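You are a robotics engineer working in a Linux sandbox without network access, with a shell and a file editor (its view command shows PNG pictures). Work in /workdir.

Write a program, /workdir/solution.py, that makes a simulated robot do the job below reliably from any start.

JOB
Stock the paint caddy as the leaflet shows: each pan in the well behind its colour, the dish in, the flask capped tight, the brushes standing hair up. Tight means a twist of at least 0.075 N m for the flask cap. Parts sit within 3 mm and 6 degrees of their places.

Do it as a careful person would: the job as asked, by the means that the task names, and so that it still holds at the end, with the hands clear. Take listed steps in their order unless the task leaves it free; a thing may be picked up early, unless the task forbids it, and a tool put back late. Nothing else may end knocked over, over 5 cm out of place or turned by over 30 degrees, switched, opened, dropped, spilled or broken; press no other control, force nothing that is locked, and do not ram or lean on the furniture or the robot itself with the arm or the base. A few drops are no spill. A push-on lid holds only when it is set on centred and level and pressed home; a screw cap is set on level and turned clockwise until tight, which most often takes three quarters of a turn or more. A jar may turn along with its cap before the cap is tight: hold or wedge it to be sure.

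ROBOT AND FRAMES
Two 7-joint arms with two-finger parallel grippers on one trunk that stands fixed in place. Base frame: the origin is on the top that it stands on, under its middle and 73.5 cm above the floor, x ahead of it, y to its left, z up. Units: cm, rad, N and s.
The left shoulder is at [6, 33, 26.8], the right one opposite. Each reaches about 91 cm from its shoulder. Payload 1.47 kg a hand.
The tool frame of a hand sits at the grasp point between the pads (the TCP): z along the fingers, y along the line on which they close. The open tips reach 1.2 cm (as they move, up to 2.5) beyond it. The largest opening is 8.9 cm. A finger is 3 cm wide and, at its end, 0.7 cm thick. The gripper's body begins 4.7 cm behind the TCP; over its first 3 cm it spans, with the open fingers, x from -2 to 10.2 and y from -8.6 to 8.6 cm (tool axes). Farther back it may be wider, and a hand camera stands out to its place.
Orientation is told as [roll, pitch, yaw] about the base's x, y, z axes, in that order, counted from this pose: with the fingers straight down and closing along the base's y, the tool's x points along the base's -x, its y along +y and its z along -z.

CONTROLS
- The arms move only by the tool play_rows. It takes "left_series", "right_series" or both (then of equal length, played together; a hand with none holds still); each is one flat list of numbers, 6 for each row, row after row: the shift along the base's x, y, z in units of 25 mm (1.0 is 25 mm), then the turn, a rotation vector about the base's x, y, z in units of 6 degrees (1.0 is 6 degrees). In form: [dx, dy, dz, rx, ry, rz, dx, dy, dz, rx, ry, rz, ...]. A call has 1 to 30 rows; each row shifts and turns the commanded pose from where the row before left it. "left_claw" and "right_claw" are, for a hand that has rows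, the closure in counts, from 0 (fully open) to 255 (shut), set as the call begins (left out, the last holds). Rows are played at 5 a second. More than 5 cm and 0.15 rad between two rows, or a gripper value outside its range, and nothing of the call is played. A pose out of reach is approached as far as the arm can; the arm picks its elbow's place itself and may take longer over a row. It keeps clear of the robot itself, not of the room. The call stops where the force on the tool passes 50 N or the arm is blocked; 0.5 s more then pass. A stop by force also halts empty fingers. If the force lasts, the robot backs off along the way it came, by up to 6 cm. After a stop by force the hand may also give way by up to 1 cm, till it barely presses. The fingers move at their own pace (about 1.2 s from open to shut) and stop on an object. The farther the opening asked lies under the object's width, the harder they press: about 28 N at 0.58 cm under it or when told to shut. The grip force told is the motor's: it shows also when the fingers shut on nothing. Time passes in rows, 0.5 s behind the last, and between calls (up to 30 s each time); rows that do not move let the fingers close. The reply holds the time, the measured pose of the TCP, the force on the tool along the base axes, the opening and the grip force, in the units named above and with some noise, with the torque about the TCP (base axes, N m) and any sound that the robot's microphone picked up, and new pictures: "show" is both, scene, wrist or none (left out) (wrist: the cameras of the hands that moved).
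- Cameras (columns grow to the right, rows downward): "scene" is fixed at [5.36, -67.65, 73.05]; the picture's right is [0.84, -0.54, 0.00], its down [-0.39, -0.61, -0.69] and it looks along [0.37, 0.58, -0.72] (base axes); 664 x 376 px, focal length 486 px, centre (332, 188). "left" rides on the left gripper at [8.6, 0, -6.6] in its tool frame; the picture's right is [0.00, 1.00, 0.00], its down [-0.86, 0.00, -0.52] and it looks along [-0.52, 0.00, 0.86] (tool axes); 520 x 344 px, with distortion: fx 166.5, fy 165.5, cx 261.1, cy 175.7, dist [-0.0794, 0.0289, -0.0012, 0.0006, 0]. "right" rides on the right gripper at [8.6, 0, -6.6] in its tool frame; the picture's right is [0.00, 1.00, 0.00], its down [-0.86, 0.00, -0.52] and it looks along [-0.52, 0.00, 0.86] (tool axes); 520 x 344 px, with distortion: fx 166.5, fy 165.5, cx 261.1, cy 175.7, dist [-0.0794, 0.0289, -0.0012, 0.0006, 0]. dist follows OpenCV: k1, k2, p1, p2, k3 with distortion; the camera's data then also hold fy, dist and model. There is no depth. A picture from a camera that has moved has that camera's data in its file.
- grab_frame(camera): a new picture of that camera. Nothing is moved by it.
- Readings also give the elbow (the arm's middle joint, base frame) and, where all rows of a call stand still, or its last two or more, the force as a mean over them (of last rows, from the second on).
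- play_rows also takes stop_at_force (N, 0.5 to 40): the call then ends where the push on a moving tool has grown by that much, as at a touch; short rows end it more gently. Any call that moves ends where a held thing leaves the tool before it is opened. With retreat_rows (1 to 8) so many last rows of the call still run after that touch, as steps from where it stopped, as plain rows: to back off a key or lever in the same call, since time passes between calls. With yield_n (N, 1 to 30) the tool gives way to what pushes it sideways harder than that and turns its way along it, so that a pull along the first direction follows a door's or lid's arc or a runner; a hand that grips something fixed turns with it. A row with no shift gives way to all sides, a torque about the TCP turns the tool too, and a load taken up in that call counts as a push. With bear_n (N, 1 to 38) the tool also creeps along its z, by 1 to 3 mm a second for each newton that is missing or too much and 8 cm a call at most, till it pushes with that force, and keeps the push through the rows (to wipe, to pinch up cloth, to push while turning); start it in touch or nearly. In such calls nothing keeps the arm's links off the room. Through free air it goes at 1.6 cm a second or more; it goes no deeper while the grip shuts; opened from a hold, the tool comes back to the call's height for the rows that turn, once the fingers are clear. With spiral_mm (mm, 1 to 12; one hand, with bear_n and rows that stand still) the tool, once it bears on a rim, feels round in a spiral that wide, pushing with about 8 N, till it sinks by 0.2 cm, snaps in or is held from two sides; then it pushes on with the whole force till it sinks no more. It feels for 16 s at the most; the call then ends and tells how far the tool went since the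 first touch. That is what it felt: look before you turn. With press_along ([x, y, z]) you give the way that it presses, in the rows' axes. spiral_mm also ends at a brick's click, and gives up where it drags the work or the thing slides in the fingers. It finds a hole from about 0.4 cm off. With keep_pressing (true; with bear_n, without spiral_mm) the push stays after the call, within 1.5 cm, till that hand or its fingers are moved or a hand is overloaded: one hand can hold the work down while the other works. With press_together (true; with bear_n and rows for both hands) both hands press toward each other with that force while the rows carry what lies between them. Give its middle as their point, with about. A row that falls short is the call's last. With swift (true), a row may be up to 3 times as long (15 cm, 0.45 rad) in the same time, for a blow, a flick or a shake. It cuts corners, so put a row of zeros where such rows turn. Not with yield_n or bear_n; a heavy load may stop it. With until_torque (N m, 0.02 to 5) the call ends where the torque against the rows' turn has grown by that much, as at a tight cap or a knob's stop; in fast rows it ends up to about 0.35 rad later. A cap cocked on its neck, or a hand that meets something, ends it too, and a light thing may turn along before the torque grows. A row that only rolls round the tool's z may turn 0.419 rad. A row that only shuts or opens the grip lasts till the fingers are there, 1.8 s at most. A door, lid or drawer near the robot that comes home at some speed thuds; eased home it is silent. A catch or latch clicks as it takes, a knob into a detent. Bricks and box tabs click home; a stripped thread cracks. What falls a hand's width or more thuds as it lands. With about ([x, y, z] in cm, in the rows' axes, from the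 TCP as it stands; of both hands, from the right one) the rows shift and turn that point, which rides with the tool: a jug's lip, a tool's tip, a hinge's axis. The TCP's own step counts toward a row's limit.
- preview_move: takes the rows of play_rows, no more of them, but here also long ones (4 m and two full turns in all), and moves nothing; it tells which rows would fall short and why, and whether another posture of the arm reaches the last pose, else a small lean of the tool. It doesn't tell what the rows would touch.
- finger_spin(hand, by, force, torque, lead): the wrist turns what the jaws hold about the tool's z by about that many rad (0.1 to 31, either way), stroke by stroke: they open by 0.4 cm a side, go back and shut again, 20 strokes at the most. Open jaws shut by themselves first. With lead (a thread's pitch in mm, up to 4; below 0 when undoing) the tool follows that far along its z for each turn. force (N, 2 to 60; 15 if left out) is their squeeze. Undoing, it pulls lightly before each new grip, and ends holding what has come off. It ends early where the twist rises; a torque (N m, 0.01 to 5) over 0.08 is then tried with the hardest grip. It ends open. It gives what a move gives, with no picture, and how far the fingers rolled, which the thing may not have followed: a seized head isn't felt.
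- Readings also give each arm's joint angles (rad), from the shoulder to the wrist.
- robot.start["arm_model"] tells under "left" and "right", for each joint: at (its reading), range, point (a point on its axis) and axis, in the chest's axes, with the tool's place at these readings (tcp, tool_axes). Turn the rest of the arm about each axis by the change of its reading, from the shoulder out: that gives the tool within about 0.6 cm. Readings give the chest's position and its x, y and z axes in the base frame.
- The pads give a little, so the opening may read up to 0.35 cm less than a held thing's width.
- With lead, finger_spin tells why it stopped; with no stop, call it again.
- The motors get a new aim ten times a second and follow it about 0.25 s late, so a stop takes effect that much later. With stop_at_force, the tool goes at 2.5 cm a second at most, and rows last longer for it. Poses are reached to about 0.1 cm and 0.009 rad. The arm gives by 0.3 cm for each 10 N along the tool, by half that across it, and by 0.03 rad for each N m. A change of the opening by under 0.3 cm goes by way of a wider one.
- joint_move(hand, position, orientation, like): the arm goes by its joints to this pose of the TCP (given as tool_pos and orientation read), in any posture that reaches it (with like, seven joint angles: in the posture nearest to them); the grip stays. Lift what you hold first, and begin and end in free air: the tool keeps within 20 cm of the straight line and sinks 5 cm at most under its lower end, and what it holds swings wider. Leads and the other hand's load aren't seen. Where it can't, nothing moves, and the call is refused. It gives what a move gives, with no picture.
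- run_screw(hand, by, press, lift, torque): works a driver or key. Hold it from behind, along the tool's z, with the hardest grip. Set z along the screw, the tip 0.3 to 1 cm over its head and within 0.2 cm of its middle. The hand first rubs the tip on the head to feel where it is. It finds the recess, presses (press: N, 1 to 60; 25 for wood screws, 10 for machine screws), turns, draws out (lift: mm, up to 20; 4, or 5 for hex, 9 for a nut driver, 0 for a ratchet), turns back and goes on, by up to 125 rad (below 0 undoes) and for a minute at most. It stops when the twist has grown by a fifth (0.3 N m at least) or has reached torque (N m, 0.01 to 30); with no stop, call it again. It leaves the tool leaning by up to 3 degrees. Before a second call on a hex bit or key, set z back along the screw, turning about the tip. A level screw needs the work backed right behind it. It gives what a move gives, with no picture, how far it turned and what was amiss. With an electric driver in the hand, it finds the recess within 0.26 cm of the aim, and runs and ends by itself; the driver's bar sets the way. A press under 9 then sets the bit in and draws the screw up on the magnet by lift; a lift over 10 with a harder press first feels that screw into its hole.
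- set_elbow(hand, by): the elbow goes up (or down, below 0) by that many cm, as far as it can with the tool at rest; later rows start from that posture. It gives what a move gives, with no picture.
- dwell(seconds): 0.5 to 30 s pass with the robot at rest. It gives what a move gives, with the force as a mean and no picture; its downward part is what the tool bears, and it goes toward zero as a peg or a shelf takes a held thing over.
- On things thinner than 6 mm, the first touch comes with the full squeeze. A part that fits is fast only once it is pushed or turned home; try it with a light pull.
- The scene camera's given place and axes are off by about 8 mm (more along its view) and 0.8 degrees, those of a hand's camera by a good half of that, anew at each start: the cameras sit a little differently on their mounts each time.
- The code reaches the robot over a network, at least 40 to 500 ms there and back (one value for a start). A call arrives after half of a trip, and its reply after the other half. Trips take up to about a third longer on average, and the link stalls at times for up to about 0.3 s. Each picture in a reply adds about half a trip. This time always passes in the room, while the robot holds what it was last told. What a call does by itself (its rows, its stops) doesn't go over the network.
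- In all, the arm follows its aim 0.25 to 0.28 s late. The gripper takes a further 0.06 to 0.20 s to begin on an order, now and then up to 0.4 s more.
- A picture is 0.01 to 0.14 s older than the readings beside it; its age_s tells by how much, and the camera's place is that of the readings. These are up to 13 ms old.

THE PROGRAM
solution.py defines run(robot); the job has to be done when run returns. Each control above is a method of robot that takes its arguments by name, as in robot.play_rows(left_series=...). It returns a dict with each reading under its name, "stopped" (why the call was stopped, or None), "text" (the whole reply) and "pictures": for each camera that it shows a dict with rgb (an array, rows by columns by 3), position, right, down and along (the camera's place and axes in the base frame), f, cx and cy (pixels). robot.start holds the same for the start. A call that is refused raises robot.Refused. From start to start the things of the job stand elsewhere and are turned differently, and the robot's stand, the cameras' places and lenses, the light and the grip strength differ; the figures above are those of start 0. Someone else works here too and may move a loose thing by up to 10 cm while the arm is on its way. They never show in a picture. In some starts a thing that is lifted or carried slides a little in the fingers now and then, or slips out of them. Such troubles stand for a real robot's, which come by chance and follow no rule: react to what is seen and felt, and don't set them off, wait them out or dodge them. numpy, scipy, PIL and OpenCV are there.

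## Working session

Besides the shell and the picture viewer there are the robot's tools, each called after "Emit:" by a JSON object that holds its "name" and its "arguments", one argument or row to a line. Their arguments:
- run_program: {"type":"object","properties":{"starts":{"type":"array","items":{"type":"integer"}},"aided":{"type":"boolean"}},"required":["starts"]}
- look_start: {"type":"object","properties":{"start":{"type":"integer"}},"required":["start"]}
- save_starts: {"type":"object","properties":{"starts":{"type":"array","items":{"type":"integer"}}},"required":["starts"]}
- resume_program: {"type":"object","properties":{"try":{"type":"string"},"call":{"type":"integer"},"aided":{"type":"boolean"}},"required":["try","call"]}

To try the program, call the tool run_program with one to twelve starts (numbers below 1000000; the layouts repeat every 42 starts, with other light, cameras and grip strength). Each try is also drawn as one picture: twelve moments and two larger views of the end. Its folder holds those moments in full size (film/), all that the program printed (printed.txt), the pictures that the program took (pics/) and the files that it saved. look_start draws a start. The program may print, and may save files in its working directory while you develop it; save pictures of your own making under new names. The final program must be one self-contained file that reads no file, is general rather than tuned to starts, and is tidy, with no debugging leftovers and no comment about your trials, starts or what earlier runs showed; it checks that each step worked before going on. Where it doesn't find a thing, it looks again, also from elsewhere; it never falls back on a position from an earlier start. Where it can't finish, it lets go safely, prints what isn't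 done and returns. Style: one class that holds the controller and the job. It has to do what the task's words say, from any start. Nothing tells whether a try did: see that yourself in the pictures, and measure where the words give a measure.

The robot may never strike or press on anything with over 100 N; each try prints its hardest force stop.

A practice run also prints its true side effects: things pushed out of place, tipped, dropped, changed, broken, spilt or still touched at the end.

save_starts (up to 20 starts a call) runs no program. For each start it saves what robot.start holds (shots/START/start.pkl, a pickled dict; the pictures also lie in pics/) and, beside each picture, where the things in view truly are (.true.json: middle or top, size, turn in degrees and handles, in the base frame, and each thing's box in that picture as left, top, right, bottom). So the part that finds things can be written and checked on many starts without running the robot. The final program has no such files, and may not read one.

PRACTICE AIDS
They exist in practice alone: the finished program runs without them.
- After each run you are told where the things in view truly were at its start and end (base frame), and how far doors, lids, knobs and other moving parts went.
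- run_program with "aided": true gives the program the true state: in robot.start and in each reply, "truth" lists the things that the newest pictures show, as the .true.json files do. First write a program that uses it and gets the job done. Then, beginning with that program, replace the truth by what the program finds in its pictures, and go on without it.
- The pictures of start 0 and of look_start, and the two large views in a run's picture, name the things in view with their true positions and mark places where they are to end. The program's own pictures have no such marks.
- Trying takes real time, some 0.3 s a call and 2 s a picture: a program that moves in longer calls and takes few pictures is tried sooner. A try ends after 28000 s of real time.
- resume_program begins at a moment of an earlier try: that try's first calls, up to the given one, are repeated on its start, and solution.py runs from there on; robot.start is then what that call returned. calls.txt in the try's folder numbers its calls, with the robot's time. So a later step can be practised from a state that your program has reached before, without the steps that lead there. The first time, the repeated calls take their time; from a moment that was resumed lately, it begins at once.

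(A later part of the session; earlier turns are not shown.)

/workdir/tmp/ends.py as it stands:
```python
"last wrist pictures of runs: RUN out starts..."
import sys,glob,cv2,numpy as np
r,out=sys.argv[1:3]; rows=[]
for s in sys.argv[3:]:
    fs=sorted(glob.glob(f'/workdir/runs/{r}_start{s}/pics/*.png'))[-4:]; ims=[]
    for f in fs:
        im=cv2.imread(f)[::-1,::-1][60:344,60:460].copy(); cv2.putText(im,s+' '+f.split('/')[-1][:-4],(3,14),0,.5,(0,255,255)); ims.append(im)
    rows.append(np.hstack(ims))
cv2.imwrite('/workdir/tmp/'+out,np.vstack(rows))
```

Emit:
{"name": "run_program", "arguments": {
  "starts": [200,215,216,217,218,219,220,221,222,223,224],
  "aided": false
}}

```text
start 200: the program ran to its end; ended at 1162 s after 595 calls; force stops 0; side effects: none; picture: runs/034_start200/film.png
truly, at the start (base frame, cm): paint caddy middle [24.3, -13.1, 1.4], turned -103.0 degrees; yellow paint pan middle [35.1, -37.7, 0.7], turned -95.0 degrees; red paint pan middle [41.7, -31.7, 0.7], turned -92.0 degrees; pink paint pan middle [27.7, -36.2, 0.7], turned -72.0 degrees; purple paint pan middle [45.2, -38.7, 0.7], turned -97.0 degrees; blue paint pan middle [15.7, -33.4, 0.7], turned -112.0 degrees; teal paint pan middle [27.9, -41.6, 0.7], turned -109.0 degrees; green paint pan middle [40.0, -41.5, 0.7], turned 173.0 degrees; beige paint pan middle [24.0, -31.2, 0.7], turned -83.0 degrees; brown paint pan middle [35.1, -43.2, 0.7], turned -90.0 degrees; grey paint pan middle [16.4, -39.5, 0.7], turned -115.0 degrees; black paint pan middle [34.4, -32.8, 0.7], turned -97.0 degrees; mixing dish middle [39.9, -21.7, 0.9], turned -73.0 degrees; square water flask middle [41.6, -14.3, 3.1], turned -90.0 degrees; thin red brush middle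 [25.5, 9.4, 1.7], turned -86.0 degrees; medium blue brush middle [25.8, 5.8, 1.8], turned -86.0 degrees
truly, at the end (base frame, cm): paint caddy middle [23.9, -13.1, 1.4], turned -103.0 degrees; yellow paint pan middle [28.0, -2.5, 2.9], turned 77.0 degrees; orange paint pan middle [27.3, -5.2, 2.9], turned 77.0 degrees; red paint pan middle [26.7, -7.9, 2.9], turned 77.0 degrees; pink paint pan middle [26.0, -10.7, 2.9], turned 77.0 degrees; purple paint pan middle [25.4, -13.4, 2.9], turned 77.0 degrees; blue paint pan middle [24.8, -16.1, 2.9], turned -103.0 degrees; teal paint pan middle [22.5, -1.2, 2.9], turned 77.0 degrees; green paint pan middle [21.9, -4.0, 2.9], turned -103.0 degrees; beige paint pan middle [21.2, -6.7, 2.9], turned 77.0 degrees; brown paint pan middle [20.7, -9.4, 2.9], turned 77.0 degrees; grey paint pan middle [20.0, -12.2, 2.9], turned 77.0 degrees; black paint pan middle [19.3, -14.8, 2.9], turned -103.0 degrees; mixing dish middle [18.4, -21.1, 3.1], turned 64.0 degrees; square water flask middle [25.8, -22.8, 4.3], turned -13.0 degrees; thin red brush middle [31.8, -4.2, 8.6], turned -148.0 degrees

start 215: the program ran to its end; ended at 1631 s after 787 calls; force stops 0; side effects: none; picture: runs/034_start215/film.png
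truly, at the start (base frame, cm): paint caddy middle [23.3, -33.5, 1.4], turned -85.0 degrees; yellow paint pan middle [34.0, -57.0, 0.7], turned -68.0 degrees; orange paint pan middle [10.5, -56.5, 0.7], turned -27.0 degrees; red paint pan middle [42.3, -52.4, 0.7], turned -76.0 degrees; pink paint pan middle [16.7, -50.7, 0.7], turned -98.0 degrees; purple paint pan middle [44.5, -60.5, 0.7], turned -69.0 degrees; blue paint pan middle [8.7, -43.8, 0.7], turned 4.0 degrees; teal paint pan middle [15.5, -58.8, 0.7], turned -55.0 degrees; green paint pan middle [39.2, -57.6, 0.7], turned -145.0 degrees; beige paint pan middle [27.0, -56.3, 0.7], turned -88.0 degrees; brown paint pan middle [39.1, -64.5, 0.7], turned -111.0 degrees; grey paint pan middle [10.2, -50.6, 0.7], turned -58.0 degrees; black paint pan middle [36.4, -51.6, 0.7], turned -77.0 degrees; mixing dish middle [41.1, -44.2, 0.9], turned -61.0 degrees; square water flask middle [36.3, -31.2, 3.1], turned -155.0 degrees; thin red brush middle [34.1, -11.2, 1.7], turned -88.0 degrees
truly, at the end (base frame, cm): paint caddy middle [23.5, -33.1, 1.4], turned -87.0 degrees; yellow paint pan middle [24.4, -21.9, 2.9], turned 93.0 degrees; orange paint pan middle [24.5, -24.7, 2.9], turned 93.0 degrees; red paint pan middle [24.7, -27.5, 2.9], turned 93.0 degrees; pink paint pan middle [24.9, -30.3, 2.9], turned 93.0 degrees; purple paint pan middle [25.1, -33.1, 2.9], turned -87.0 degrees; blue paint pan middle [25.2, -35.9, 2.9], turned 93.0 degrees; teal paint pan middle [18.8, -22.2, 2.9], turned 93.0 degrees; green paint pan middle [19.0, -25.0, 2.9], turned -87.0 degrees; beige paint pan middle [19.2, -27.8, 2.9], turned -86.0 degrees; brown paint pan middle [19.3, -30.6, 2.9], turned -87.0 degrees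; grey paint pan middle [19.5, -33.4, 2.9], turned -86.0 degrees; black paint pan middle [19.7, -36.2, 2.9], turned 94.0 degrees; mixing dish middle [20.6, -42.4, 3.1], turned 1.0 degrees; square water flask middle [28.1, -42.0, 4.3], turned 95.0 degrees; thin red brush middle [28.6, -22.3, 8.6], turned 168.0 degrees

start 216: the program ran to its end; ended at 970 s after 450 calls; force stops 0; side effects: none; picture: runs/034_start216/film.png
truly, at the start (base frame, cm): paint caddy middle [23.4, -4.8, 1.4], turned -102.0 degrees; yellow paint pan middle [39.8, -17.7, 0.7], turned -72.0 degrees; orange paint pan middle [12.4, -22.8, 0.7], turned -91.0 degrees; red paint pan middle [40.0, -22.8, 0.7], turned -73.0 degrees; pink paint pan middle [32.5, -26.6, 0.7], turned -83.0 degrees; purple paint pan middle [49.3, -31.0, 0.7], turned -17.0 degrees; blue paint pan middle [22.1, -23.1, 0.7], turned -104.0 degrees; teal paint pan middle [27.9, -32.5, 0.7], turned -69.0 degrees; green paint pan middle [43.5, -29.3, 0.7], turned -84.0 degrees; beige paint pan middle [29.2, -22.5, 0.7], turned -75.0 degrees; brown paint pan middle [34.3, -31.5, 0.7], turned -117.0 degrees; grey paint pan middle [16.2, -27.5, 0.7], turned -90.0 degrees; black paint pan middle [35.0, -22.5, 0.7], turned -95.0 degrees; mixing dish middle [41.6, -11.4, 0.9], turned -79.0 degrees; square water flask middle [41.0, -4.2, 3.1], turned -89.0 degrees; thin red brush middle [23.8, 18.5, 1.7], turned -90.0 degrees
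truly, at the end (base frame, cm): paint caddy middle [23.4, -4.8, 1.4], turned -102.0 degrees; yellow paint pan middle [27.3, 5.7, 2.9], turned 78.0 degrees; orange paint pan middle [26.7, 3.0, 2.9], turned -102.0 degrees; red paint pan middle [26.1, 0.3, 2.9], turned 77.0 degrees; pink paint pan middle [25.5, -2.4, 2.9], turned 77.0 degrees; purple paint pan middle [24.9, -5.2, 2.9], turned 77.0 degrees; blue paint pan middle [24.3, -7.9, 2.9], turned -103.0 degrees; teal paint pan middle [21.9, 7.0, 2.9], turned 78.0 degrees; green paint pan middle [21.3, 4.2, 2.9], turned 77.0 degrees; beige paint pan middle [20.7, 1.5, 2.9], turned 77.0 degrees; brown paint pan middle [20.1, -1.2, 2.9], turned 77.0 degrees; grey paint pan middle [19.5, -4.0, 2.9], turned 77.0 degrees; black paint pan middle [18.8, -6.7, 2.9], turned 77.0 degrees; mixing dish middle [17.9, -13.0, 3.1], turned -149.0 degrees; square water flask middle [25.4, -14.6, 4.3], turned 169.0 degrees; thin red brush middle [31.2, 4.2, 8.6], turned -88.0 degrees

start 217: the program ran to its end; ended at 995 s after 502 calls; force stops 0; side effects: none; picture: runs/034_start217/film.png
truly, at the start (base frame, cm): paint caddy middle [25.0, -3.2, 1.4], turned -92.0 degrees; yellow paint pan middle [35.3, -27.6, 0.7], turned -85.0 degrees; orange paint pan middle [21.1, -33.1, 0.7], turned -16.0 degrees; red paint pan middle [48.4, -9.5, 0.7], turned -112.0 degrees; pink paint pan middle [39.4, -20.2, 0.7], turned 144.0 degrees; purple paint pan middle [29.0, -28.2, 0.7], turned -63.0 degrees; blue paint pan middle [9.5, -13.7, 0.7], turned -50.0 degrees; teal paint pan middle [16.1, -24.4, 0.7], turned -87.0 degrees; green paint pan middle [44.4, -26.0, 0.7], turned -101.0 degrees; beige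 paint pan middle [28.8, -21.1, 0.7], turned -74.0 degrees; brown paint pan middle [39.1, -33.0, 0.7], turned -120.0 degrees; grey paint pan middle [23.0, -23.6, 0.7], turned -104.0 degrees; black paint pan middle [33.9, -21.3, 0.7], turned -89.0 degrees; mixing dish middle [38.3, -11.9, 0.9], turned 28.0 degrees; square water flask middle [40.1, -3.2, 3.1], turned -99.0 degrees; thin red brush middle [41.2, 19.1, 1.7], turned -80.0 degrees
truly, at the end (base frame, cm): paint caddy middle [25.1, -3.2, 1.4], turned -92.0 degrees; yellow paint pan middle [27.0, 7.9, 2.9], turned 88.0 degrees; orange paint pan middle [26.9, 5.1, 2.9], turned 88.0 degrees; red paint pan middle [26.8, 2.3, 2.9], turned 88.0 degrees; pink paint pan middle [26.8, -0.5, 2.9], turned -92.0 degrees; purple paint pan middle [26.7, -3.3, 2.9], turned 88.0 degrees; blue paint pan middle [26.5, -6.1, 2.9], turned 88.0 degrees; teal paint pan middle [21.5, 8.1, 2.9], turned -93.0 degrees; green paint pan middle [21.4, 5.4, 2.9], turned 88.0 degrees; beige paint pan middle [21.2, 2.5, 2.9], turned 88.0 degrees; brown paint pan middle [21.1, -0.3, 2.9], turned 88.0 degrees; grey paint pan middle [21.1, -3.0, 2.9], turned -92.0 degrees; black paint pan middle [21.0, -5.8, 2.9], turned -92.0 degrees; mixing dish middle [21.2, -12.2, 3.1], turned -68.0 degrees; square water flask middle [28.8, -12.5, 4.3], turned 90.0 degrees; thin red brush middle [31.1, 7.0, 8.6], turned -166.0 degrees

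start 218: the program ran to its end; ended at 1035 s after 505 calls; force stops 0; side effects: none; picture: runs/034_start218/film.png
truly, at the start (base frame, cm): paint caddy middle [26.8, -14.6, 1.4], turned -99.0 degrees; yellow paint pan middle [35.0, -38.4, 0.7], turned -76.0 degrees; orange paint pan middle [11.7, -39.4, 0.7], turned -84.0 degrees; red paint pan middle [39.5, -30.3, 0.7], turned 93.0 degrees; pink paint pan middle [27.3, -37.9, 0.7], turned 33.0 degrees; purple paint pan middle [52.5, -38.4, 0.7], turned -109.0 degrees; blue paint pan middle [22.5, -31.9, 0.7], turned -84.0 degrees; teal paint pan middle [19.3, -43.2, 0.7], turned -74.0 degrees; green paint pan middle [28.4, -43.2, 0.7], turned -58.0 degrees; beige paint pan middle [27.6, -33.1, 0.7], turned -96.0 degrees; brown paint pan middle [42.4, -35.6, 0.7], turned -78.0 degrees; grey paint pan middle [19.8, -38.1, 0.7], turned -121.0 degrees; black paint pan middle [34.3, -33.3, 0.7], turned -101.0 degrees; mixing dish middle [45.0, -23.1, 0.9], turned 35.0 degrees; square water flask middle [43.0, -11.1, 3.1], turned -168.0 degrees; thin red brush middle [27.3, 10.5, 1.7], turned -89.0 degrees
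truly, at the end (base frame, cm): paint caddy middle [26.9, -14.3, 1.4], turned -101.0 degrees; yellow paint pan middle [30.5, -3.7, 2.9], turned 79.0 degrees; orange paint pan middle [30.0, -6.4, 2.9], turned 79.0 degrees; red paint pan middle [29.5, -9.2, 2.9], turned -101.0 degrees; pink paint pan middle [28.9, -11.9, 2.9], turned -101.0 degrees; purple paint pan middle [28.4, -14.6, 2.9], turned -101.0 degrees; blue paint pan middle [27.9, -17.4, 2.9], turned -101.0 degrees; teal paint pan middle [25.0, -2.6, 2.9], turned 80.0 degrees; green paint pan middle [24.5, -5.4, 2.9], turned 79.0 degrees; beige paint pan middle [24.0, -8.1, 2.9], turned 80.0 degrees; brown paint pan middle [23.5, -10.9, 2.9], turned 79.0 degrees; grey paint pan middle [23.0, -13.6, 2.9], turned -101.0 degrees; black paint pan middle [22.5, -16.3, 2.9], turned -101.0 degrees; mixing dish middle [21.7, -22.5, 3.1], turned 111.0 degrees; square water flask middle [29.2, -24.0, 4.3], turned 81.0 degrees; thin red brush middle [34.5, -5.1, 8.6], turned -147.0 degrees

start 219: the program ran to its end; ended at 1233 s after 598 calls; force stops 0; side effects: none; picture: runs/034_start219/film.png
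truly, at the start (base frame, cm): paint caddy middle [26.3, -3.8, 1.4], turned -103.0 degrees; yellow paint pan middle [36.0, -28.7, 0.7], turned -158.0 degrees; orange paint pan middle [14.7, -28.5, 0.7], turned -106.0 degrees; red paint pan middle [46.1, -20.6, 0.7], turned -105.0 degrees; pink paint pan middle [15.3, -24.4, 0.7], turned -89.0 degrees; purple paint pan middle [42.0, -33.9, 0.7], turned 75.0 degrees; blue paint pan middle [12.0, -14.4, 0.7], turned -62.0 degrees; teal paint pan middle [20.9, -34.2, 0.7], turned -97.0 degrees; green paint pan middle [42.6, -29.0, 0.7], turned 120.0 degrees; beige paint pan middle [26.3, -21.4, 0.7], turned -98.0 degrees; brown paint pan middle [26.4, -32.5, 0.7], turned -9.0 degrees; grey paint pan middle [21.4, -28.5, 0.7], turned -126.0 degrees; black paint pan middle [39.4, -23.9, 0.7], turned -102.0 degrees; mixing dish middle [41.8, -12.3, 0.9], turned -67.0 degrees; square water flask middle [44.8, -3.5, 3.1], turned -80.0 degrees; thin red brush middle [36.8, 19.1, 1.7], turned -79.0 degrees
truly, at the end (base frame, cm): paint caddy middle [26.3, -3.4, 1.4], turned -105.0 degrees; yellow paint pan middle [30.7, 7.1, 2.9], turned 76.0 degrees; orange paint pan middle [30.0, 4.3, 2.9], turned 76.0 degrees; red paint pan middle [29.3, 1.6, 2.9], turned 76.0 degrees; pink paint pan middle [28.5, -1.1, 2.9], turned -105.0 degrees; purple paint pan middle [27.8, -3.8, 2.9], turned -105.0 degrees; blue paint pan middle [27.1, -6.5, 2.9], turned -104.0 degrees; teal paint pan middle [25.3, 8.4, 2.9], turned 75.0 degrees; green paint pan middle [24.6, 5.7, 2.9], turned -104.0 degrees; beige paint pan middle [23.9, 3.0, 2.9], turned -104.0 degrees; brown paint pan middle [23.2, 0.3, 2.9], turned 76.0 degrees; grey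 paint pan middle [22.5, -2.4, 2.9], turned -104.0 degrees; black paint pan middle [21.8, -5.1, 2.9], turned 76.0 degrees; mixing dish middle [20.7, -11.3, 3.1], turned 43.0 degrees; square water flask middle [28.0, -13.3, 4.3], turned 167.0 degrees; thin red brush middle [34.5, 5.3, 8.6], turned -89.0 degrees

start 220: the program ran to its end; ended at 922 s after 450 calls; force stops 0; side effects: none; picture: runs/034_start220/film.png
truly, at the start (base frame, cm): paint caddy middle [25.2, -3.7, 1.4], turned -100.0 degrees; yellow paint pan middle [35.9, -25.8, 0.7], turned -89.0 degrees; red paint pan middle [39.6, -20.3, 0.7], turned -130.0 degrees; pink paint pan middle [16.7, -23.3, 0.7], turned -128.0 degrees; purple paint pan middle [48.2, -30.5, 0.7], turned -80.0 degrees; blue paint pan middle [9.8, -12.8, 0.7], turned -114.0 degrees; teal paint pan middle [26.9, -32.3, 0.7], turned -70.0 degrees; green paint pan middle [41.8, -26.2, 0.7], turned -103.0 degrees; beige paint pan middle [28.6, -22.0, 0.7], turned -88.0 degrees; brown paint pan middle [39.1, -34.2, 0.7], turned 131.0 degrees; grey paint pan middle [23.2, -26.3, 0.7], turned -118.0 degrees; black paint pan middle [34.5, -22.2, 0.7], turned -94.0 degrees; mixing dish middle [42.1, -13.0, 0.9], turned -85.0 degrees; square water flask middle [39.5, -5.5, 3.1], turned -95.0 degrees; thin red brush middle [32.6, 19.4, 1.7], turned -75.0 degrees; medium blue brush middle [33.6, 15.9, 1.8], turned -75.0 degrees
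truly, at the end (base frame, cm): paint caddy middle [25.2, -3.7, 1.4], turned -101.0 degrees; yellow paint pan middle [28.8, 7.0, 2.9], turned 79.0 degrees; orange paint pan middle [28.3, 4.3, 2.9], turned 79.0 degrees; red paint pan middle [27.8, 1.5, 2.9], turned 79.0 degrees; pink paint pan middle [27.3, -1.2, 2.9], turned -101.0 degrees; purple paint pan middle [26.8, -4.0, 2.9], turned 79.0 degrees; blue paint pan middle [26.3, -6.8, 2.9], turned -101.0 degrees; teal paint pan middle [23.4, 8.1, 2.9], turned 79.0 degrees; green paint pan middle [22.8, 5.3, 2.9], turned 79.0 degrees; beige paint pan middle [22.3, 2.6, 2.9], turned 79.0 degrees; brown paint pan middle [21.8, -0.2, 2.9], turned -101.0 degrees; grey paint pan middle [21.3, -3.0, 2.9], turned -101.0 degrees; black paint pan middle [20.8, -5.7, 2.9], turned 80.0 degrees; mixing dish middle [20.1, -12.0, 3.1], turned 56.0 degrees; square water flask middle [27.6, -13.4, 4.3], turned 169.0 degrees; thin red brush middle [32.8, 5.6, 8.6], turned -85.0 degrees

start 221: the program ran to its end; ended at 944 s after 489 calls; force stops 0; side effects: none; picture: runs/034_start221/film.png
truly, at the start (base frame, cm): paint caddy middle [26.1, -5.1, 1.4], turned -87.0 degrees; yellow paint pan middle [35.6, -28.4, 0.7], turned -93.0 degrees; orange paint pan middle [23.3, -33.2, 0.7], turned -112.0 degrees; red paint pan middle [49.3, -19.5, 0.7], turned -112.0 degrees; pink paint pan middle [27.8, -29.0, 0.7], turned -90.0 degrees; purple paint pan middle [48.3, -24.6, 0.7], turned -94.0 degrees; teal paint pan middle [29.3, -33.1, 0.7], turned 113.0 degrees; green paint pan middle [43.2, -27.0, 0.7], turned -76.0 degrees; beige paint pan middle [28.3, -23.8, 0.7], turned -87.0 degrees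; brown paint pan middle [43.0, -31.7, 0.7], turned -103.0 degrees; grey paint pan middle [10.9, -15.5, 0.7], turned -75.0 degrees; black paint pan middle [36.8, -22.0, 0.7], turned -96.0 degrees; mixing dish middle [44.9, -12.2, 0.9], turned -115.0 degrees; square water flask middle [43.9, -3.7, 3.1], turned -61.0 degrees; thin red brush middle [23.0, 16.5, 1.7], turned -105.0 degrees; medium blue brush middle [22.1, 13.0, 1.8], turned -105.0 degrees
truly, at the end (base frame, cm): paint caddy middle [26.1, -5.1, 1.4], turned -89.0 degrees; yellow paint pan middle [27.4, 6.1, 2.9], turned 91.0 degrees; orange paint pan middle [27.5, 3.3, 2.9], turned -89.0 degrees; red paint pan middle [27.5, 0.5, 2.9], turned 91.0 degrees; pink paint pan middle [27.6, -2.3, 2.9], turned -89.0 degrees; purple paint pan middle [27.6, -5.1, 2.9], turned -89.0 degrees; blue paint pan middle [27.7, -7.9, 2.9], turned -89.0 degrees; teal paint pan middle [21.8, 6.0, 2.9], turned 91.0 degrees; green paint pan middle [21.9, 3.2, 2.9], turned 91.0 degrees; beige paint pan middle [22.0, 0.3, 2.9], turned 91.0 degrees; brown paint pan middle [22.1, -2.4, 2.9], turned 91.0 degrees; grey paint pan middle [22.1, -5.3, 2.9], turned 91.0 degrees; black paint pan middle [22.1, -8.0, 2.9], turned 91.0 degrees; mixing dish middle [22.8, -14.4, 3.2], turned -143.0 degrees; square water flask middle [30.4, -14.2, 4.3], turned -89.0 degrees; thin red brush middle [31.6, 5.4, 8.6], turned -164.0 degrees

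start 222: the program ran to its end; ended at 928 s after 502 calls; force stops 0; side effects: none; picture: runs/034_start222/film.png
truly, at the start (base frame, cm): paint caddy middle [23.2, -24.8, 1.4], turned -79.0 degrees; yellow paint pan middle [34.4, -46.1, 0.7], turned -99.0 degrees; orange paint pan middle [9.5, -46.7, 0.7], turned -109.0 degrees; red paint pan middle [45.6, -40.5, 0.7], turned -82.0 degrees; pink paint pan middle [21.0, -51.6, 0.7], turned -92.0 degrees; purple paint pan middle [53.2, -41.9, 0.7], turned -59.0 degrees; blue paint pan middle [21.7, -42.2, 0.7], turned -87.0 degrees; teal paint pan middle [16.8, -45.8, 0.7], turned -2.0 degrees; green paint pan middle [48.8, -47.5, 0.7], turned -73.0 degrees; beige paint pan middle [27.1, -46.8, 0.7], turned -95.0 degrees; brown paint pan middle [46.0, -52.6, 0.7], turned -90.0 degrees; grey paint pan middle [9.4, -41.1, 0.7], turned -100.0 degrees; black paint pan middle [37.8, -39.3, 0.7], turned -87.0 degrees; mixing dish middle [40.3, -32.9, 0.9], turned -110.0 degrees; square water flask middle [42.3, -24.4, 3.1], turned -75.0 degrees; thin red brush middle [36.2, -2.4, 1.7], turned -102.0 degrees
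truly, at the end (base frame, cm): paint caddy middle [23.2, -24.8, 1.4], turned -80.0 degrees; yellow paint pan middle [22.7, -13.5, 2.9], turned 100.0 degrees; orange paint pan middle [23.2, -16.3, 2.9], turned 100.0 degrees; red paint pan middle [23.8, -19.0, 2.9], turned 101.0 degrees; pink paint pan middle [24.3, -21.8, 2.9], turned 101.0 degrees; purple paint pan middle [24.8, -24.5, 2.9], turned 99.0 degrees; blue paint pan middle [25.3, -27.2, 2.9], turned 101.0 degrees; teal paint pan middle [17.2, -14.5, 2.9], turned 101.0 degrees; green paint pan middle [17.8, -17.3, 2.9], turned 100.0 degrees; beige paint pan middle [18.3, -20.0, 2.9], turned 100.0 degrees; brown paint pan middle [18.8, -22.8, 2.9], turned 101.0 degrees; grey paint pan middle [19.3, -25.5, 2.9], turned 100.0 degrees; black paint pan middle [19.7, -28.3, 2.9], turned -80.0 degrees; mixing dish middle [21.4, -34.4, 3.1], turned -100.0 degrees; square water flask middle [28.9, -33.0, 4.3], turned -168.0 degrees; thin red brush middle [26.8, -13.5, 8.6], turned -123.0 degrees

start 223: the program ran to its end; ended at 882 s after 477 calls; force stops 0; side effects: none; picture: runs/034_start223/film.png
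truly, at the start (base frame, cm): paint caddy middle [24.1, -3.1, 1.4], turned -88.0 degrees; yellow paint pan middle [35.6, -27.2, 0.7], turned -58.0 degrees; orange paint pan middle [16.5, -23.4, 0.7], turned -112.0 degrees; red paint pan middle [40.1, -20.5, 0.7], turned 166.0 degrees; pink paint pan middle [30.2, -28.0, 0.7], turned -64.0 degrees; purple paint pan middle [46.9, -28.1, 0.7], turned -97.0 degrees; blue paint pan middle [21.7, -20.6, 0.7], turned -78.0 degrees; teal paint pan middle [26.2, -33.6, 0.7], turned -86.0 degrees; green paint pan middle [48.7, -24.1, 0.7], turned -97.0 degrees; beige paint pan middle [28.4, -21.8, 0.7], turned -137.0 degrees; brown paint pan middle [42.4, -34.4, 0.7], turned -69.0 degrees; black paint pan middle [35.4, -22.2, 0.7], turned -90.0 degrees; mixing dish middle [41.0, -12.1, 0.9], turned -78.0 degrees; square water flask middle [43.2, -3.9, 3.1], turned -73.0 degrees; thin red brush middle [37.7, 18.9, 1.7], turned -104.0 degrees; medium blue brush middle [36.9, 15.3, 1.8], turned -104.0 degrees
truly, at the end (base frame, cm): paint caddy middle [23.9, -3.1, 1.4], turned -88.0 degrees; yellow paint pan middle [25.1, 8.1, 2.9], turned 92.0 degrees; orange paint pan middle [25.2, 5.4, 2.9], turned -88.0 degrees; red paint pan middle [25.3, 2.6, 2.9], turned 92.0 degrees; pink paint pan middle [25.5, -0.2, 2.9], turned 92.0 degrees; purple paint pan middle [25.6, -3.0, 2.9], turned 92.0 degrees; blue paint pan middle [25.6, -5.8, 2.9], turned -88.0 degrees; teal paint pan middle [19.5, 8.0, 2.9], turned 92.0 degrees; green paint pan middle [19.6, 5.2, 2.9], turned 92.0 degrees; beige paint pan middle [19.7, 2.4, 2.9], turned 92.0 degrees; brown paint pan middle [19.8, -0.4, 2.9], turned 92.0 degrees; grey paint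 pan middle [19.9, -3.2, 2.9], turned -88.0 degrees; black paint pan middle [20.1, -5.9, 2.9], turned 92.0 degrees; mixing dish middle [20.7, -12.3, 3.1], turned -18.0 degrees; square water flask middle [28.4, -12.0, 4.3], turned 93.0 degrees; thin red brush middle [29.3, 7.6, 8.6], turned -163.0 degrees

start 224: the program ran to its end; ended at 816 s after 438 calls; force stops 0; side effects: none; picture: runs/034_start224/film.png
truly, at the start (base frame, cm): paint caddy middle [27.5, -3.7, 1.4], turned -81.0 degrees; yellow paint pan middle [33.9, -28.2, 0.7], turned -96.0 degrees; orange paint pan middle [21.4, -32.5, 0.7], turned -65.0 degrees; red paint pan middle [44.1, -23.2, 0.7], turned -84.0 degrees; pink paint pan middle [28.1, -27.4, 0.7], turned -92.0 degrees; purple paint pan middle [44.3, -34.2, 0.7], turned -76.0 degrees; blue paint pan middle [14.0, -18.8, 0.7], turned -120.0 degrees; teal paint pan middle [21.7, -22.0, 0.7], turned 174.0 degrees; green paint pan middle [44.1, -27.2, 0.7], turned -85.0 degrees; beige paint pan middle [31.0, -21.2, 0.7], turned -96.0 degrees; brown paint pan middle [35.4, -33.0, 0.7], turned -92.0 degrees; grey paint pan middle [14.9, -25.8, 0.7], turned -81.0 degrees; black paint pan middle [38.8, -23.7, 0.7], turned 154.0 degrees; mixing dish middle [43.2, -12.7, 0.9], turned -90.0 degrees; square water flask middle [42.6, -5.3, 3.1], turned 125.0 degrees; thin red brush middle [32.8, 18.3, 1.7], turned -88.0 degrees
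truly, at the end (base frame, cm): paint caddy middle [27.5, -3.8, 1.4], turned -81.0 degrees; yellow paint pan middle [27.3, 7.5, 2.9], turned 99.0 degrees; orange paint pan middle [27.7, 4.7, 2.9], turned 99.0 degrees; red paint pan middle [28.2, 2.0, 2.9], turned -81.0 degrees; pink paint pan middle [28.7, -0.8, 2.9], turned -81.0 degrees; purple paint pan middle [29.1, -3.5, 2.9], turned 99.0 degrees; blue paint pan middle [29.6, -6.2, 2.9], turned -81.0 degrees; teal paint pan middle [21.8, 6.7, 2.9], turned -81.0 degrees; green paint pan middle [22.3, 3.8, 2.9], turned 99.0 degrees; beige paint pan middle [22.7, 1.1, 2.9], turned 99.0 degrees; brown paint pan middle [23.2, -1.7, 2.9], turned 99.0 degrees; grey paint pan middle [23.6, -4.5, 2.9], turned 99.0 degrees; black paint pan middle [24.1, -7.1, 2.9], turned -81.0 degrees; mixing dish middle [25.4, -13.4, 3.1], turned -140.0 degrees; square water flask middle [33.0, -12.1, 4.3], turned 10.0 degrees; thin red brush middle [31.4, 7.5, 8.6], turned -156.0 degrees
```

```bash
cd /workdir && cmp solution.py tmp/solution_run034.py && for s in 200 215 216 217 218 219 220 221 222 223 224; do echo "== $s $(cat runs/034_start$s/printed.txt)"; done; python3 - <<'EOF'
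import re
src=open('tmp/endcheck.py').read()
new='''D={
200:((23.9,-13.1,-103),"28.0 -2.5 77;27.3 -5.2 77;26.7 -7.9 77;26.0 -10.7 77;25.4 -13.4 77;24.8 -16.1 -103;22.5 -1.2 77;21.9 -4.0 -103;21.2 -6.7 77;20.7 -9.4 77;20.0 -12.2 77;19.3 -14.8 -103;18.4 -21.1 0;25.8 -22.8 -13;31.8 -4.2 0"),
215:((23.5,-33.1,-87),"24.4 -21.9 93;24.5 -24.7 93;24.7 -27.5 93;24.9 -30.3 93;25.1 -33.1 -87;25.2 -35.9 93;18.8 -22.2 93;19.0 -25.0 -87;19.2 -27.8 -86;19.3 -30.6 -87;19.5 -33.4 -86;19.7 -36.2 94;20.6 -42.4 0;28.1 -42.0 95;28.6 -22.3 0"),
216:((23.4,-4.8,-102),"27.3 5.7 78;26.7 3.0 -102;26.1 0.3 77;25.5 -2.4 77;24.9 -5.2 77;24.3 -7.9 -103;21.9 7.0 78;21.3 4.2 77;20.7 1.5 77;20.1 -1.2 77;19.5 -4.0 77;18.8 -6.7 77;17.9 -13.0 0;25.4 -14.6 169;31.2 4.2 0"),
217:((25.1,-3.2,-92),"27.0 7.9 88;26.9 5.1 88;26.8 2.3 88;26.8 -0.5 -92;26.7 -3.3 88;26.5 -6.1 88;21.5 8.1 -93;21.4 5.4 88;21.2 2.5 88;21.1 -0.3 88;21.1 -3.0 -92;21.0 -5.8 -92;21.2 -12.2 0;28.8 -12.5 90;31.1 7.0 0"),
218:((26.9,-14.3,-101),"30.5 -3.7 79;30.0 -6.4 79;29.5 -9.2 -101;28.9 -11.9 -101;28.4 -14.6 -101;27.9 -17.4 -101;25.0 -2.6 80;24.5 -5.4 79;24.0 -8.1 80;23.5 -10.9 79;23.0 -13.6 -101;22.5 -16.3 -101;21.7 -22.5 0;29.2 -24.0 81;34.5 -5.1 0"),
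219:((26.3,-3.4,-105),"30.7 7.1 76;30.0 4.3 76;29.3 1.6 76;28.5 -1.1 -105;27.8 -3.8 -105;27.1 -6.5 -104;25.3 8.4 75;24.6 5.7 -104;23.9 3.0 -104;23.2 0.3 76;22.5 -2.4 -104;21.8 -5.1 76;20.7 -11.3 0;28.0 -13.3 167;34.5 5.3 0"),
220:((25.2,-3.7,-101),"28.8 7.0 79;28.3 4.3 79;27.8 1.5 79;27.3 -1.2 -101;26.8 -4.0 79;26.3 -6.8 -101;23.4 8.1 79;22.8 5.3 79;22.3 2.6 79;21.8 -0.2 -101;21.3 -3.0 -101;20.8 -5.7 80;20.1 -12.0 0;27.6 -13.4 169;32.8 5.6 0"),
221:((26.1,-5.1,-89),"27.4 6.1 91;27.5 3.3 -89;27.5 0.5 91;27.6 -2.3 -89;27.6 -5.1 -89;27.7 -7.9 -89;21.8 6.0 91;21.9 3.2 91;22.0 0.3 91;22.1 -2.4 91;22.1 -5.3 91;22.1 -8.0 91;22.8 -14.4 0;30.4 -14.2 -89;31.6 5.4 0"),
222:((23.2,-24.8,-80),"22.7 -13.5 100;23.2 -16.3 100;23.8 -19.0 101;24.3 -21.8 101;24.8 -24.5 99;25.3 -27.2 101;17.2 -14.5 101;17.8 -17.3 100;18.3 -20.0 100;18.8 -22.8 101;19.3 -25.5 100;19.7 -28.3 -80;21.4 -34.4 0;28.9 -33.0 -168;26.8 -13.5 0"),
223:((23.9,-3.1,-88),"25.1 8.1 92;25.2 5.4 -88;25.3 2.6 92;25.5 -0.2 92;25.6 -3.0 92;25.6 -5.8 -88;19.5 8.0 92;19.6 5.2 92;19.7 2.4 92;19.8 -0.4 92;19.9 -3.2 -88;20.1 -5.9 92;20.7 -12.3 0;28.4 -12.0 93;29.3 7.6 0"),
224:((27.5,-3.8,-81),"27.3 7.5 99;27.7 4.7 99;28.2 2.0 -81;28.7 -0.8 -81;29.1 -3.5 99;29.6 -6.2 -81;21.8 6.7 -81;22.3 3.8 99;22.7 1.1 99;23.2 -1.7 99;23.6 -4.5 99;24.1 -7.1 -81;25.4 -13.4 0;33.0 -12.1 10;31.4 7.5 0")}
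for s,'''
src=re.sub(r'D=\{.*?\}\nfor s,',lambda m:new,src,flags=re.S)
open('tmp/endcheck34.py','w').write(src)
EOF
python3 tmp/endcheck34.py; python3 tmp/ends.py 034 e1.png 200 215 216 217 218 219; python3 tmp/ends.py 034 e2.png 220 221 222 223 224; for s in 200 215 216 217 218 219 220 221 222 223 224; do echo "$s spins $(grep -c finger_spin runs/034_start$s/calls.txt) left pics: $(ls runs/034_start$s/pics/*_left.png | wc -l)"; done
```

```text
== 200 
== 215 
== 216 
== 217 
== 218 
== 219 
== 220 
== 221 
== 222 
== 223 
== 224 
200 pans 0.15 cm 0 deg | dish 0.09 | flask 0.10 cm 0 deg | red brush middle 0.05
215 pans 0.17 cm 1 deg | dish 0.12 | flask 0.04 cm 2 deg | red brush middle 0.05
216 pans 0.12 cm 1 deg | dish 0.19 | flask 0.13 cm 1 deg | red brush middle 0.09
217 pans 0.11 cm 1 deg | dish 0.09 | flask 0.10 cm 2 deg | red brush middle 0.11
218 pans 0.14 cm 1 deg | dish 0.07 | flask 0.02 cm 2 deg | red brush middle 0.02
219 pans 0.11 cm 1 deg | dish 0.14 | flask 0.11 cm 2 deg | red brush middle 0.04
220 pans 0.11 cm 1 deg | dish 0.08 | flask 0.11 cm 0 deg | red brush middle 0.08
221 pans 0.13 cm 0 deg | dish 0.15 | flask 0.08 cm 0 deg | red brush middle 0.10
222 pans 0.13 cm 1 deg | dish 0.07 | flask 0.10 cm 2 deg | red brush middle 0.19
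223 pans 0.17 cm 0 deg | dish 0.03 | flask 0.10 cm 1 deg | red brush middle 0.07
224 pans 0.15 cm 0 deg | dish 0.09 | flask 0.05 cm 1 deg | red brush middle 0.10
200 spins 3 left pics: 24
215 spins 2 left pics: 26
216 spins 2 left pics: 26
217 spins 2 left pics: 25
218 spins 2 left pics: 26
219 spins 2 left pics: 28
220 spins 2 left pics: 24
221 spins 2 left pics: 24
222 spins 2 left pics: 24
223 spins 2 left pics: 25
224 spins 2 left pics: 25
```

View /workdir/tmp/e1.png

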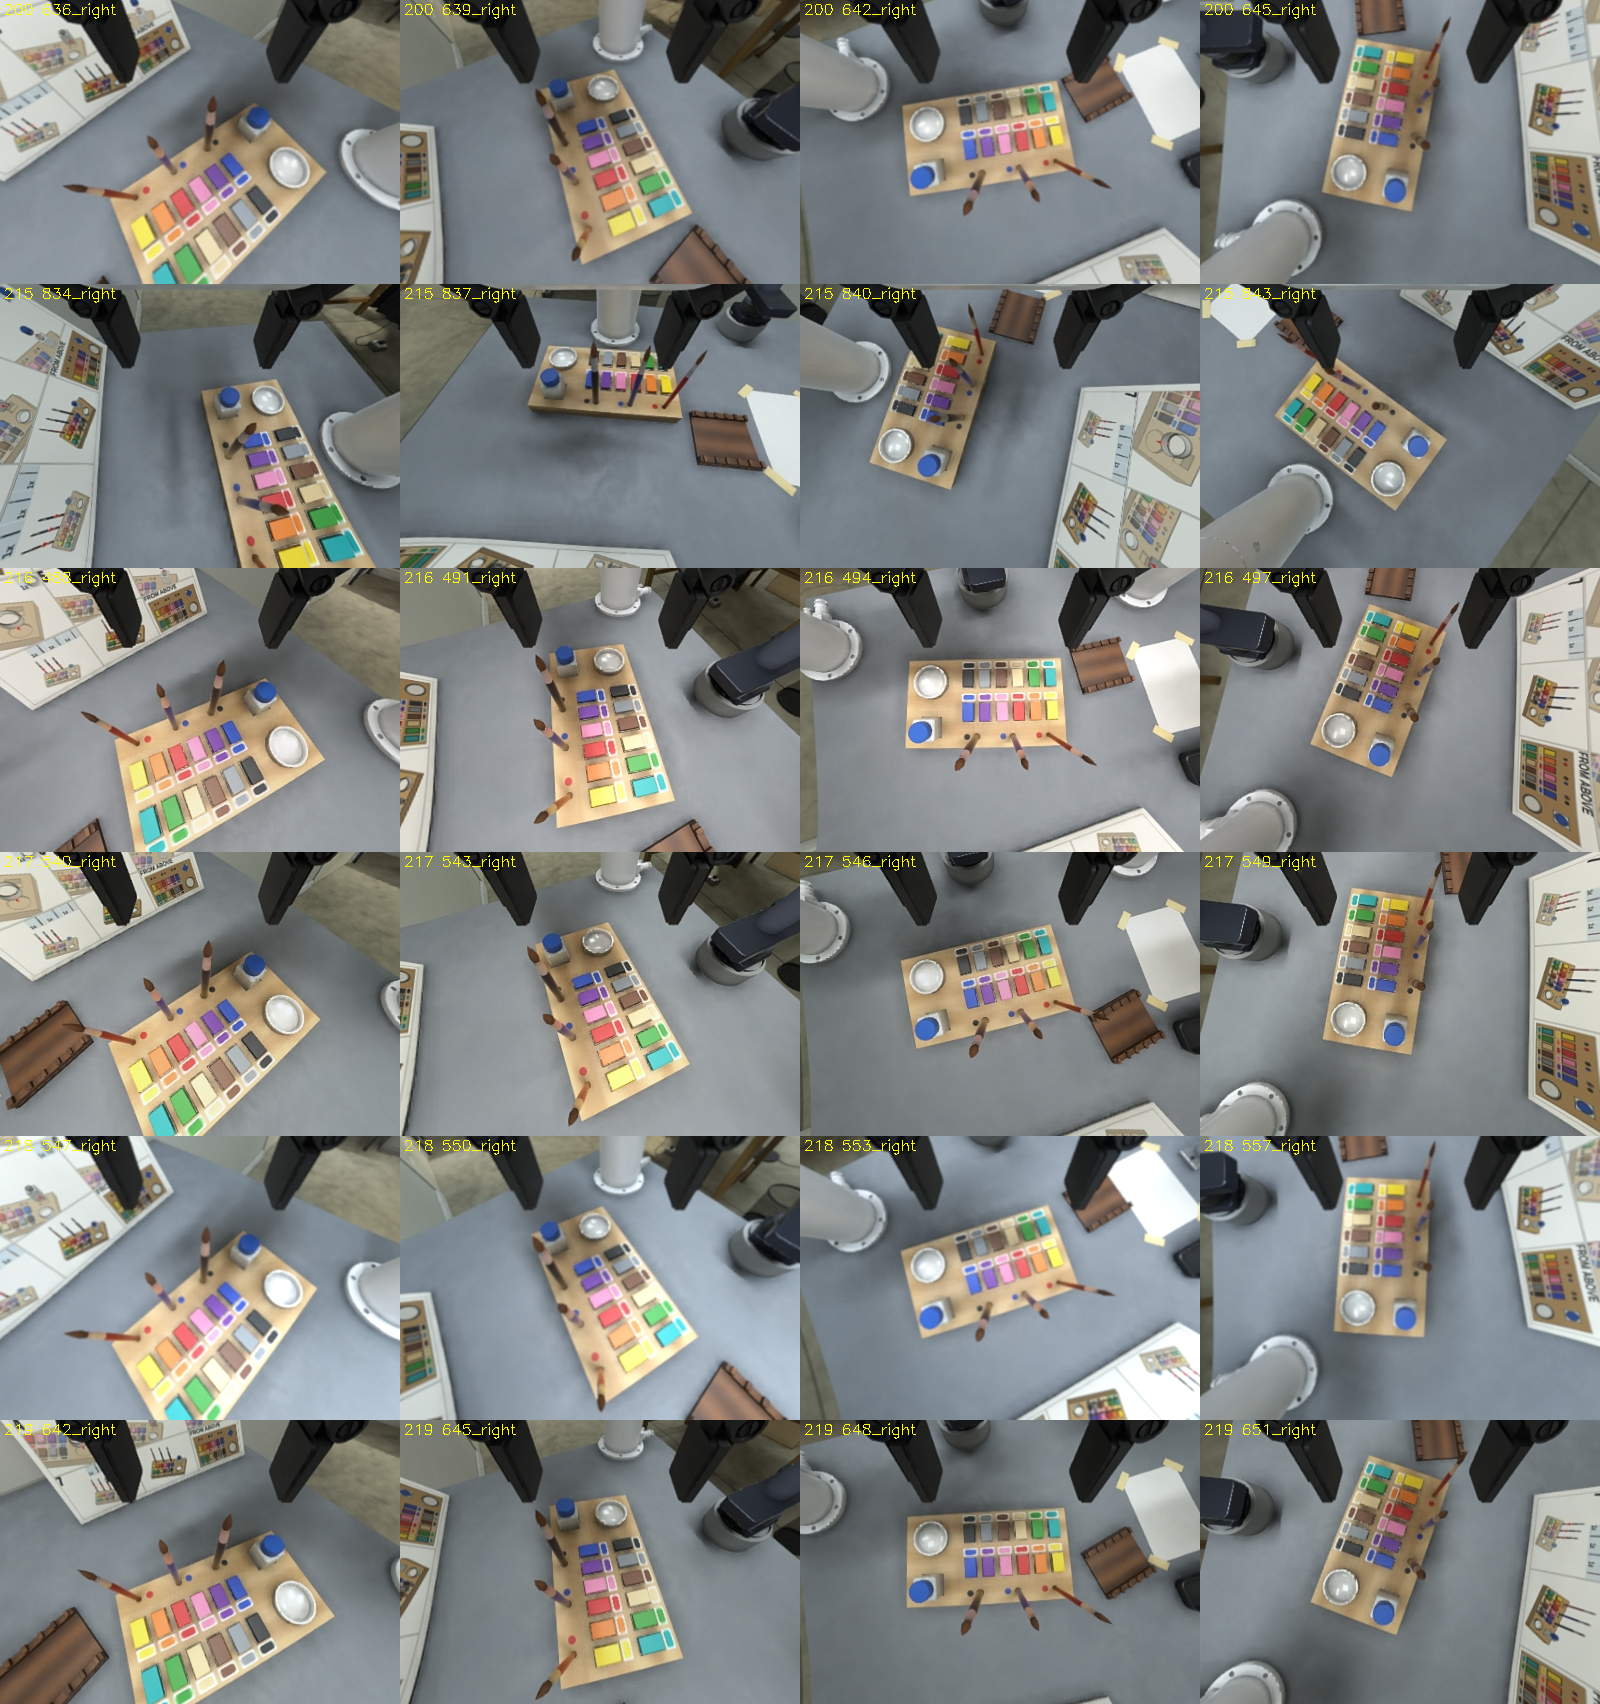

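View /workdir/tmp/e2.png

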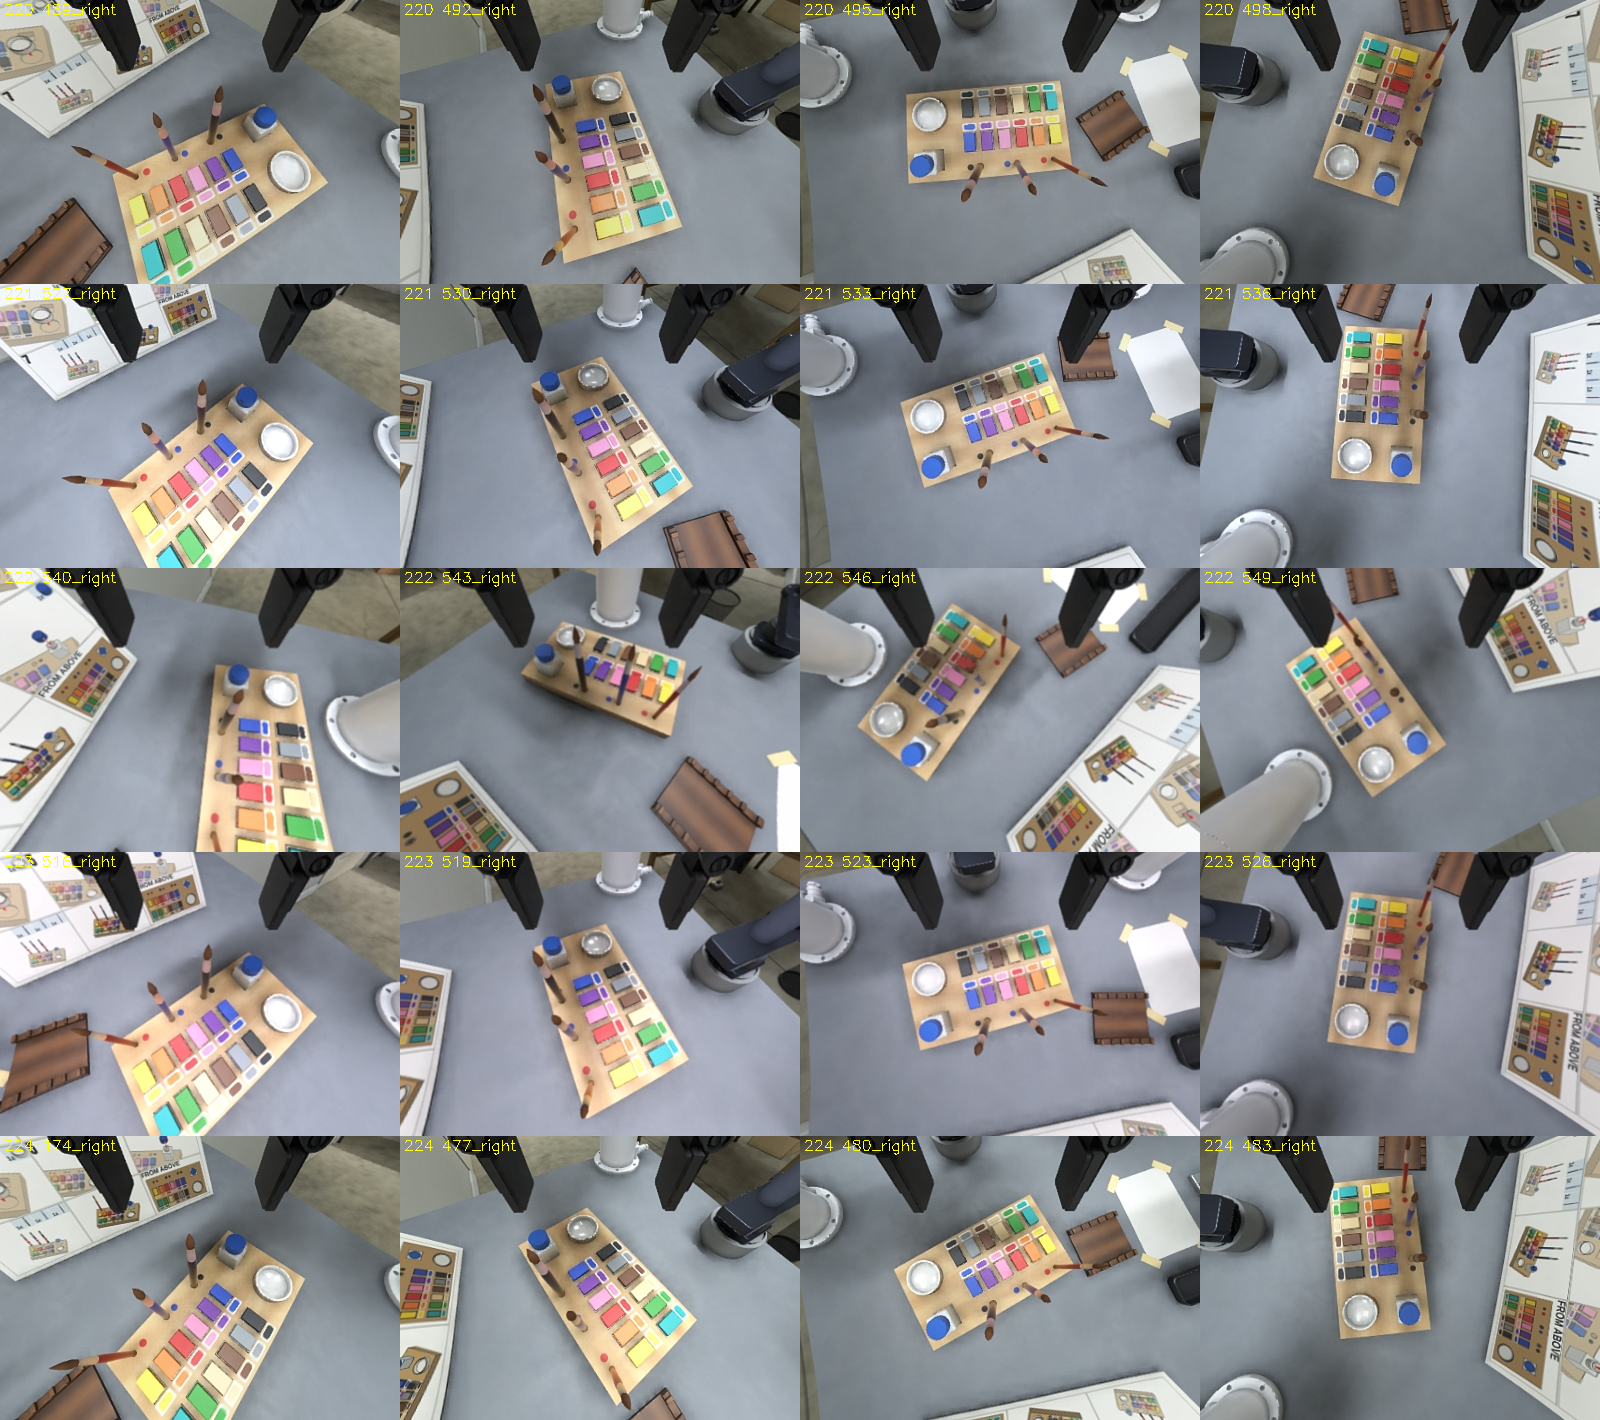

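```bash
cd /workdir && cat > tmp/thumbs.py <<'EOF'
import sys,glob,cv2,numpy as np
run,out=sys.argv[1:3]; fs=sorted(glob.glob(f'/workdir/runs/{run}/pics/*.png'))[23:]
fs=[f for f in fs if 'right' in f]; ims=[]
for f in fs:
    im=cv2.resize(cv2.imread(f)[::-1,::-1][30:300,110:410],(160,144),interpolation=cv2.INTER_AREA); cv2.putText(im,f.split('/')[-1][:3],(2,12),0,.45,(0,255,255)); ims.append(im)
while len(ims)%13: ims.append(ims[0]*0)
cv2.imwrite('/workdir/tmp/'+out,np.vstack([np.hstack(ims[i:i+13]) for i in range(0,len(ims),13)])); print(len(fs))
EOF
python3 tmp/thumbs.py 034_start215 t1.png; python3 tmp/thumbs.py 034_start219 t2.png
```

```text
128
94
```

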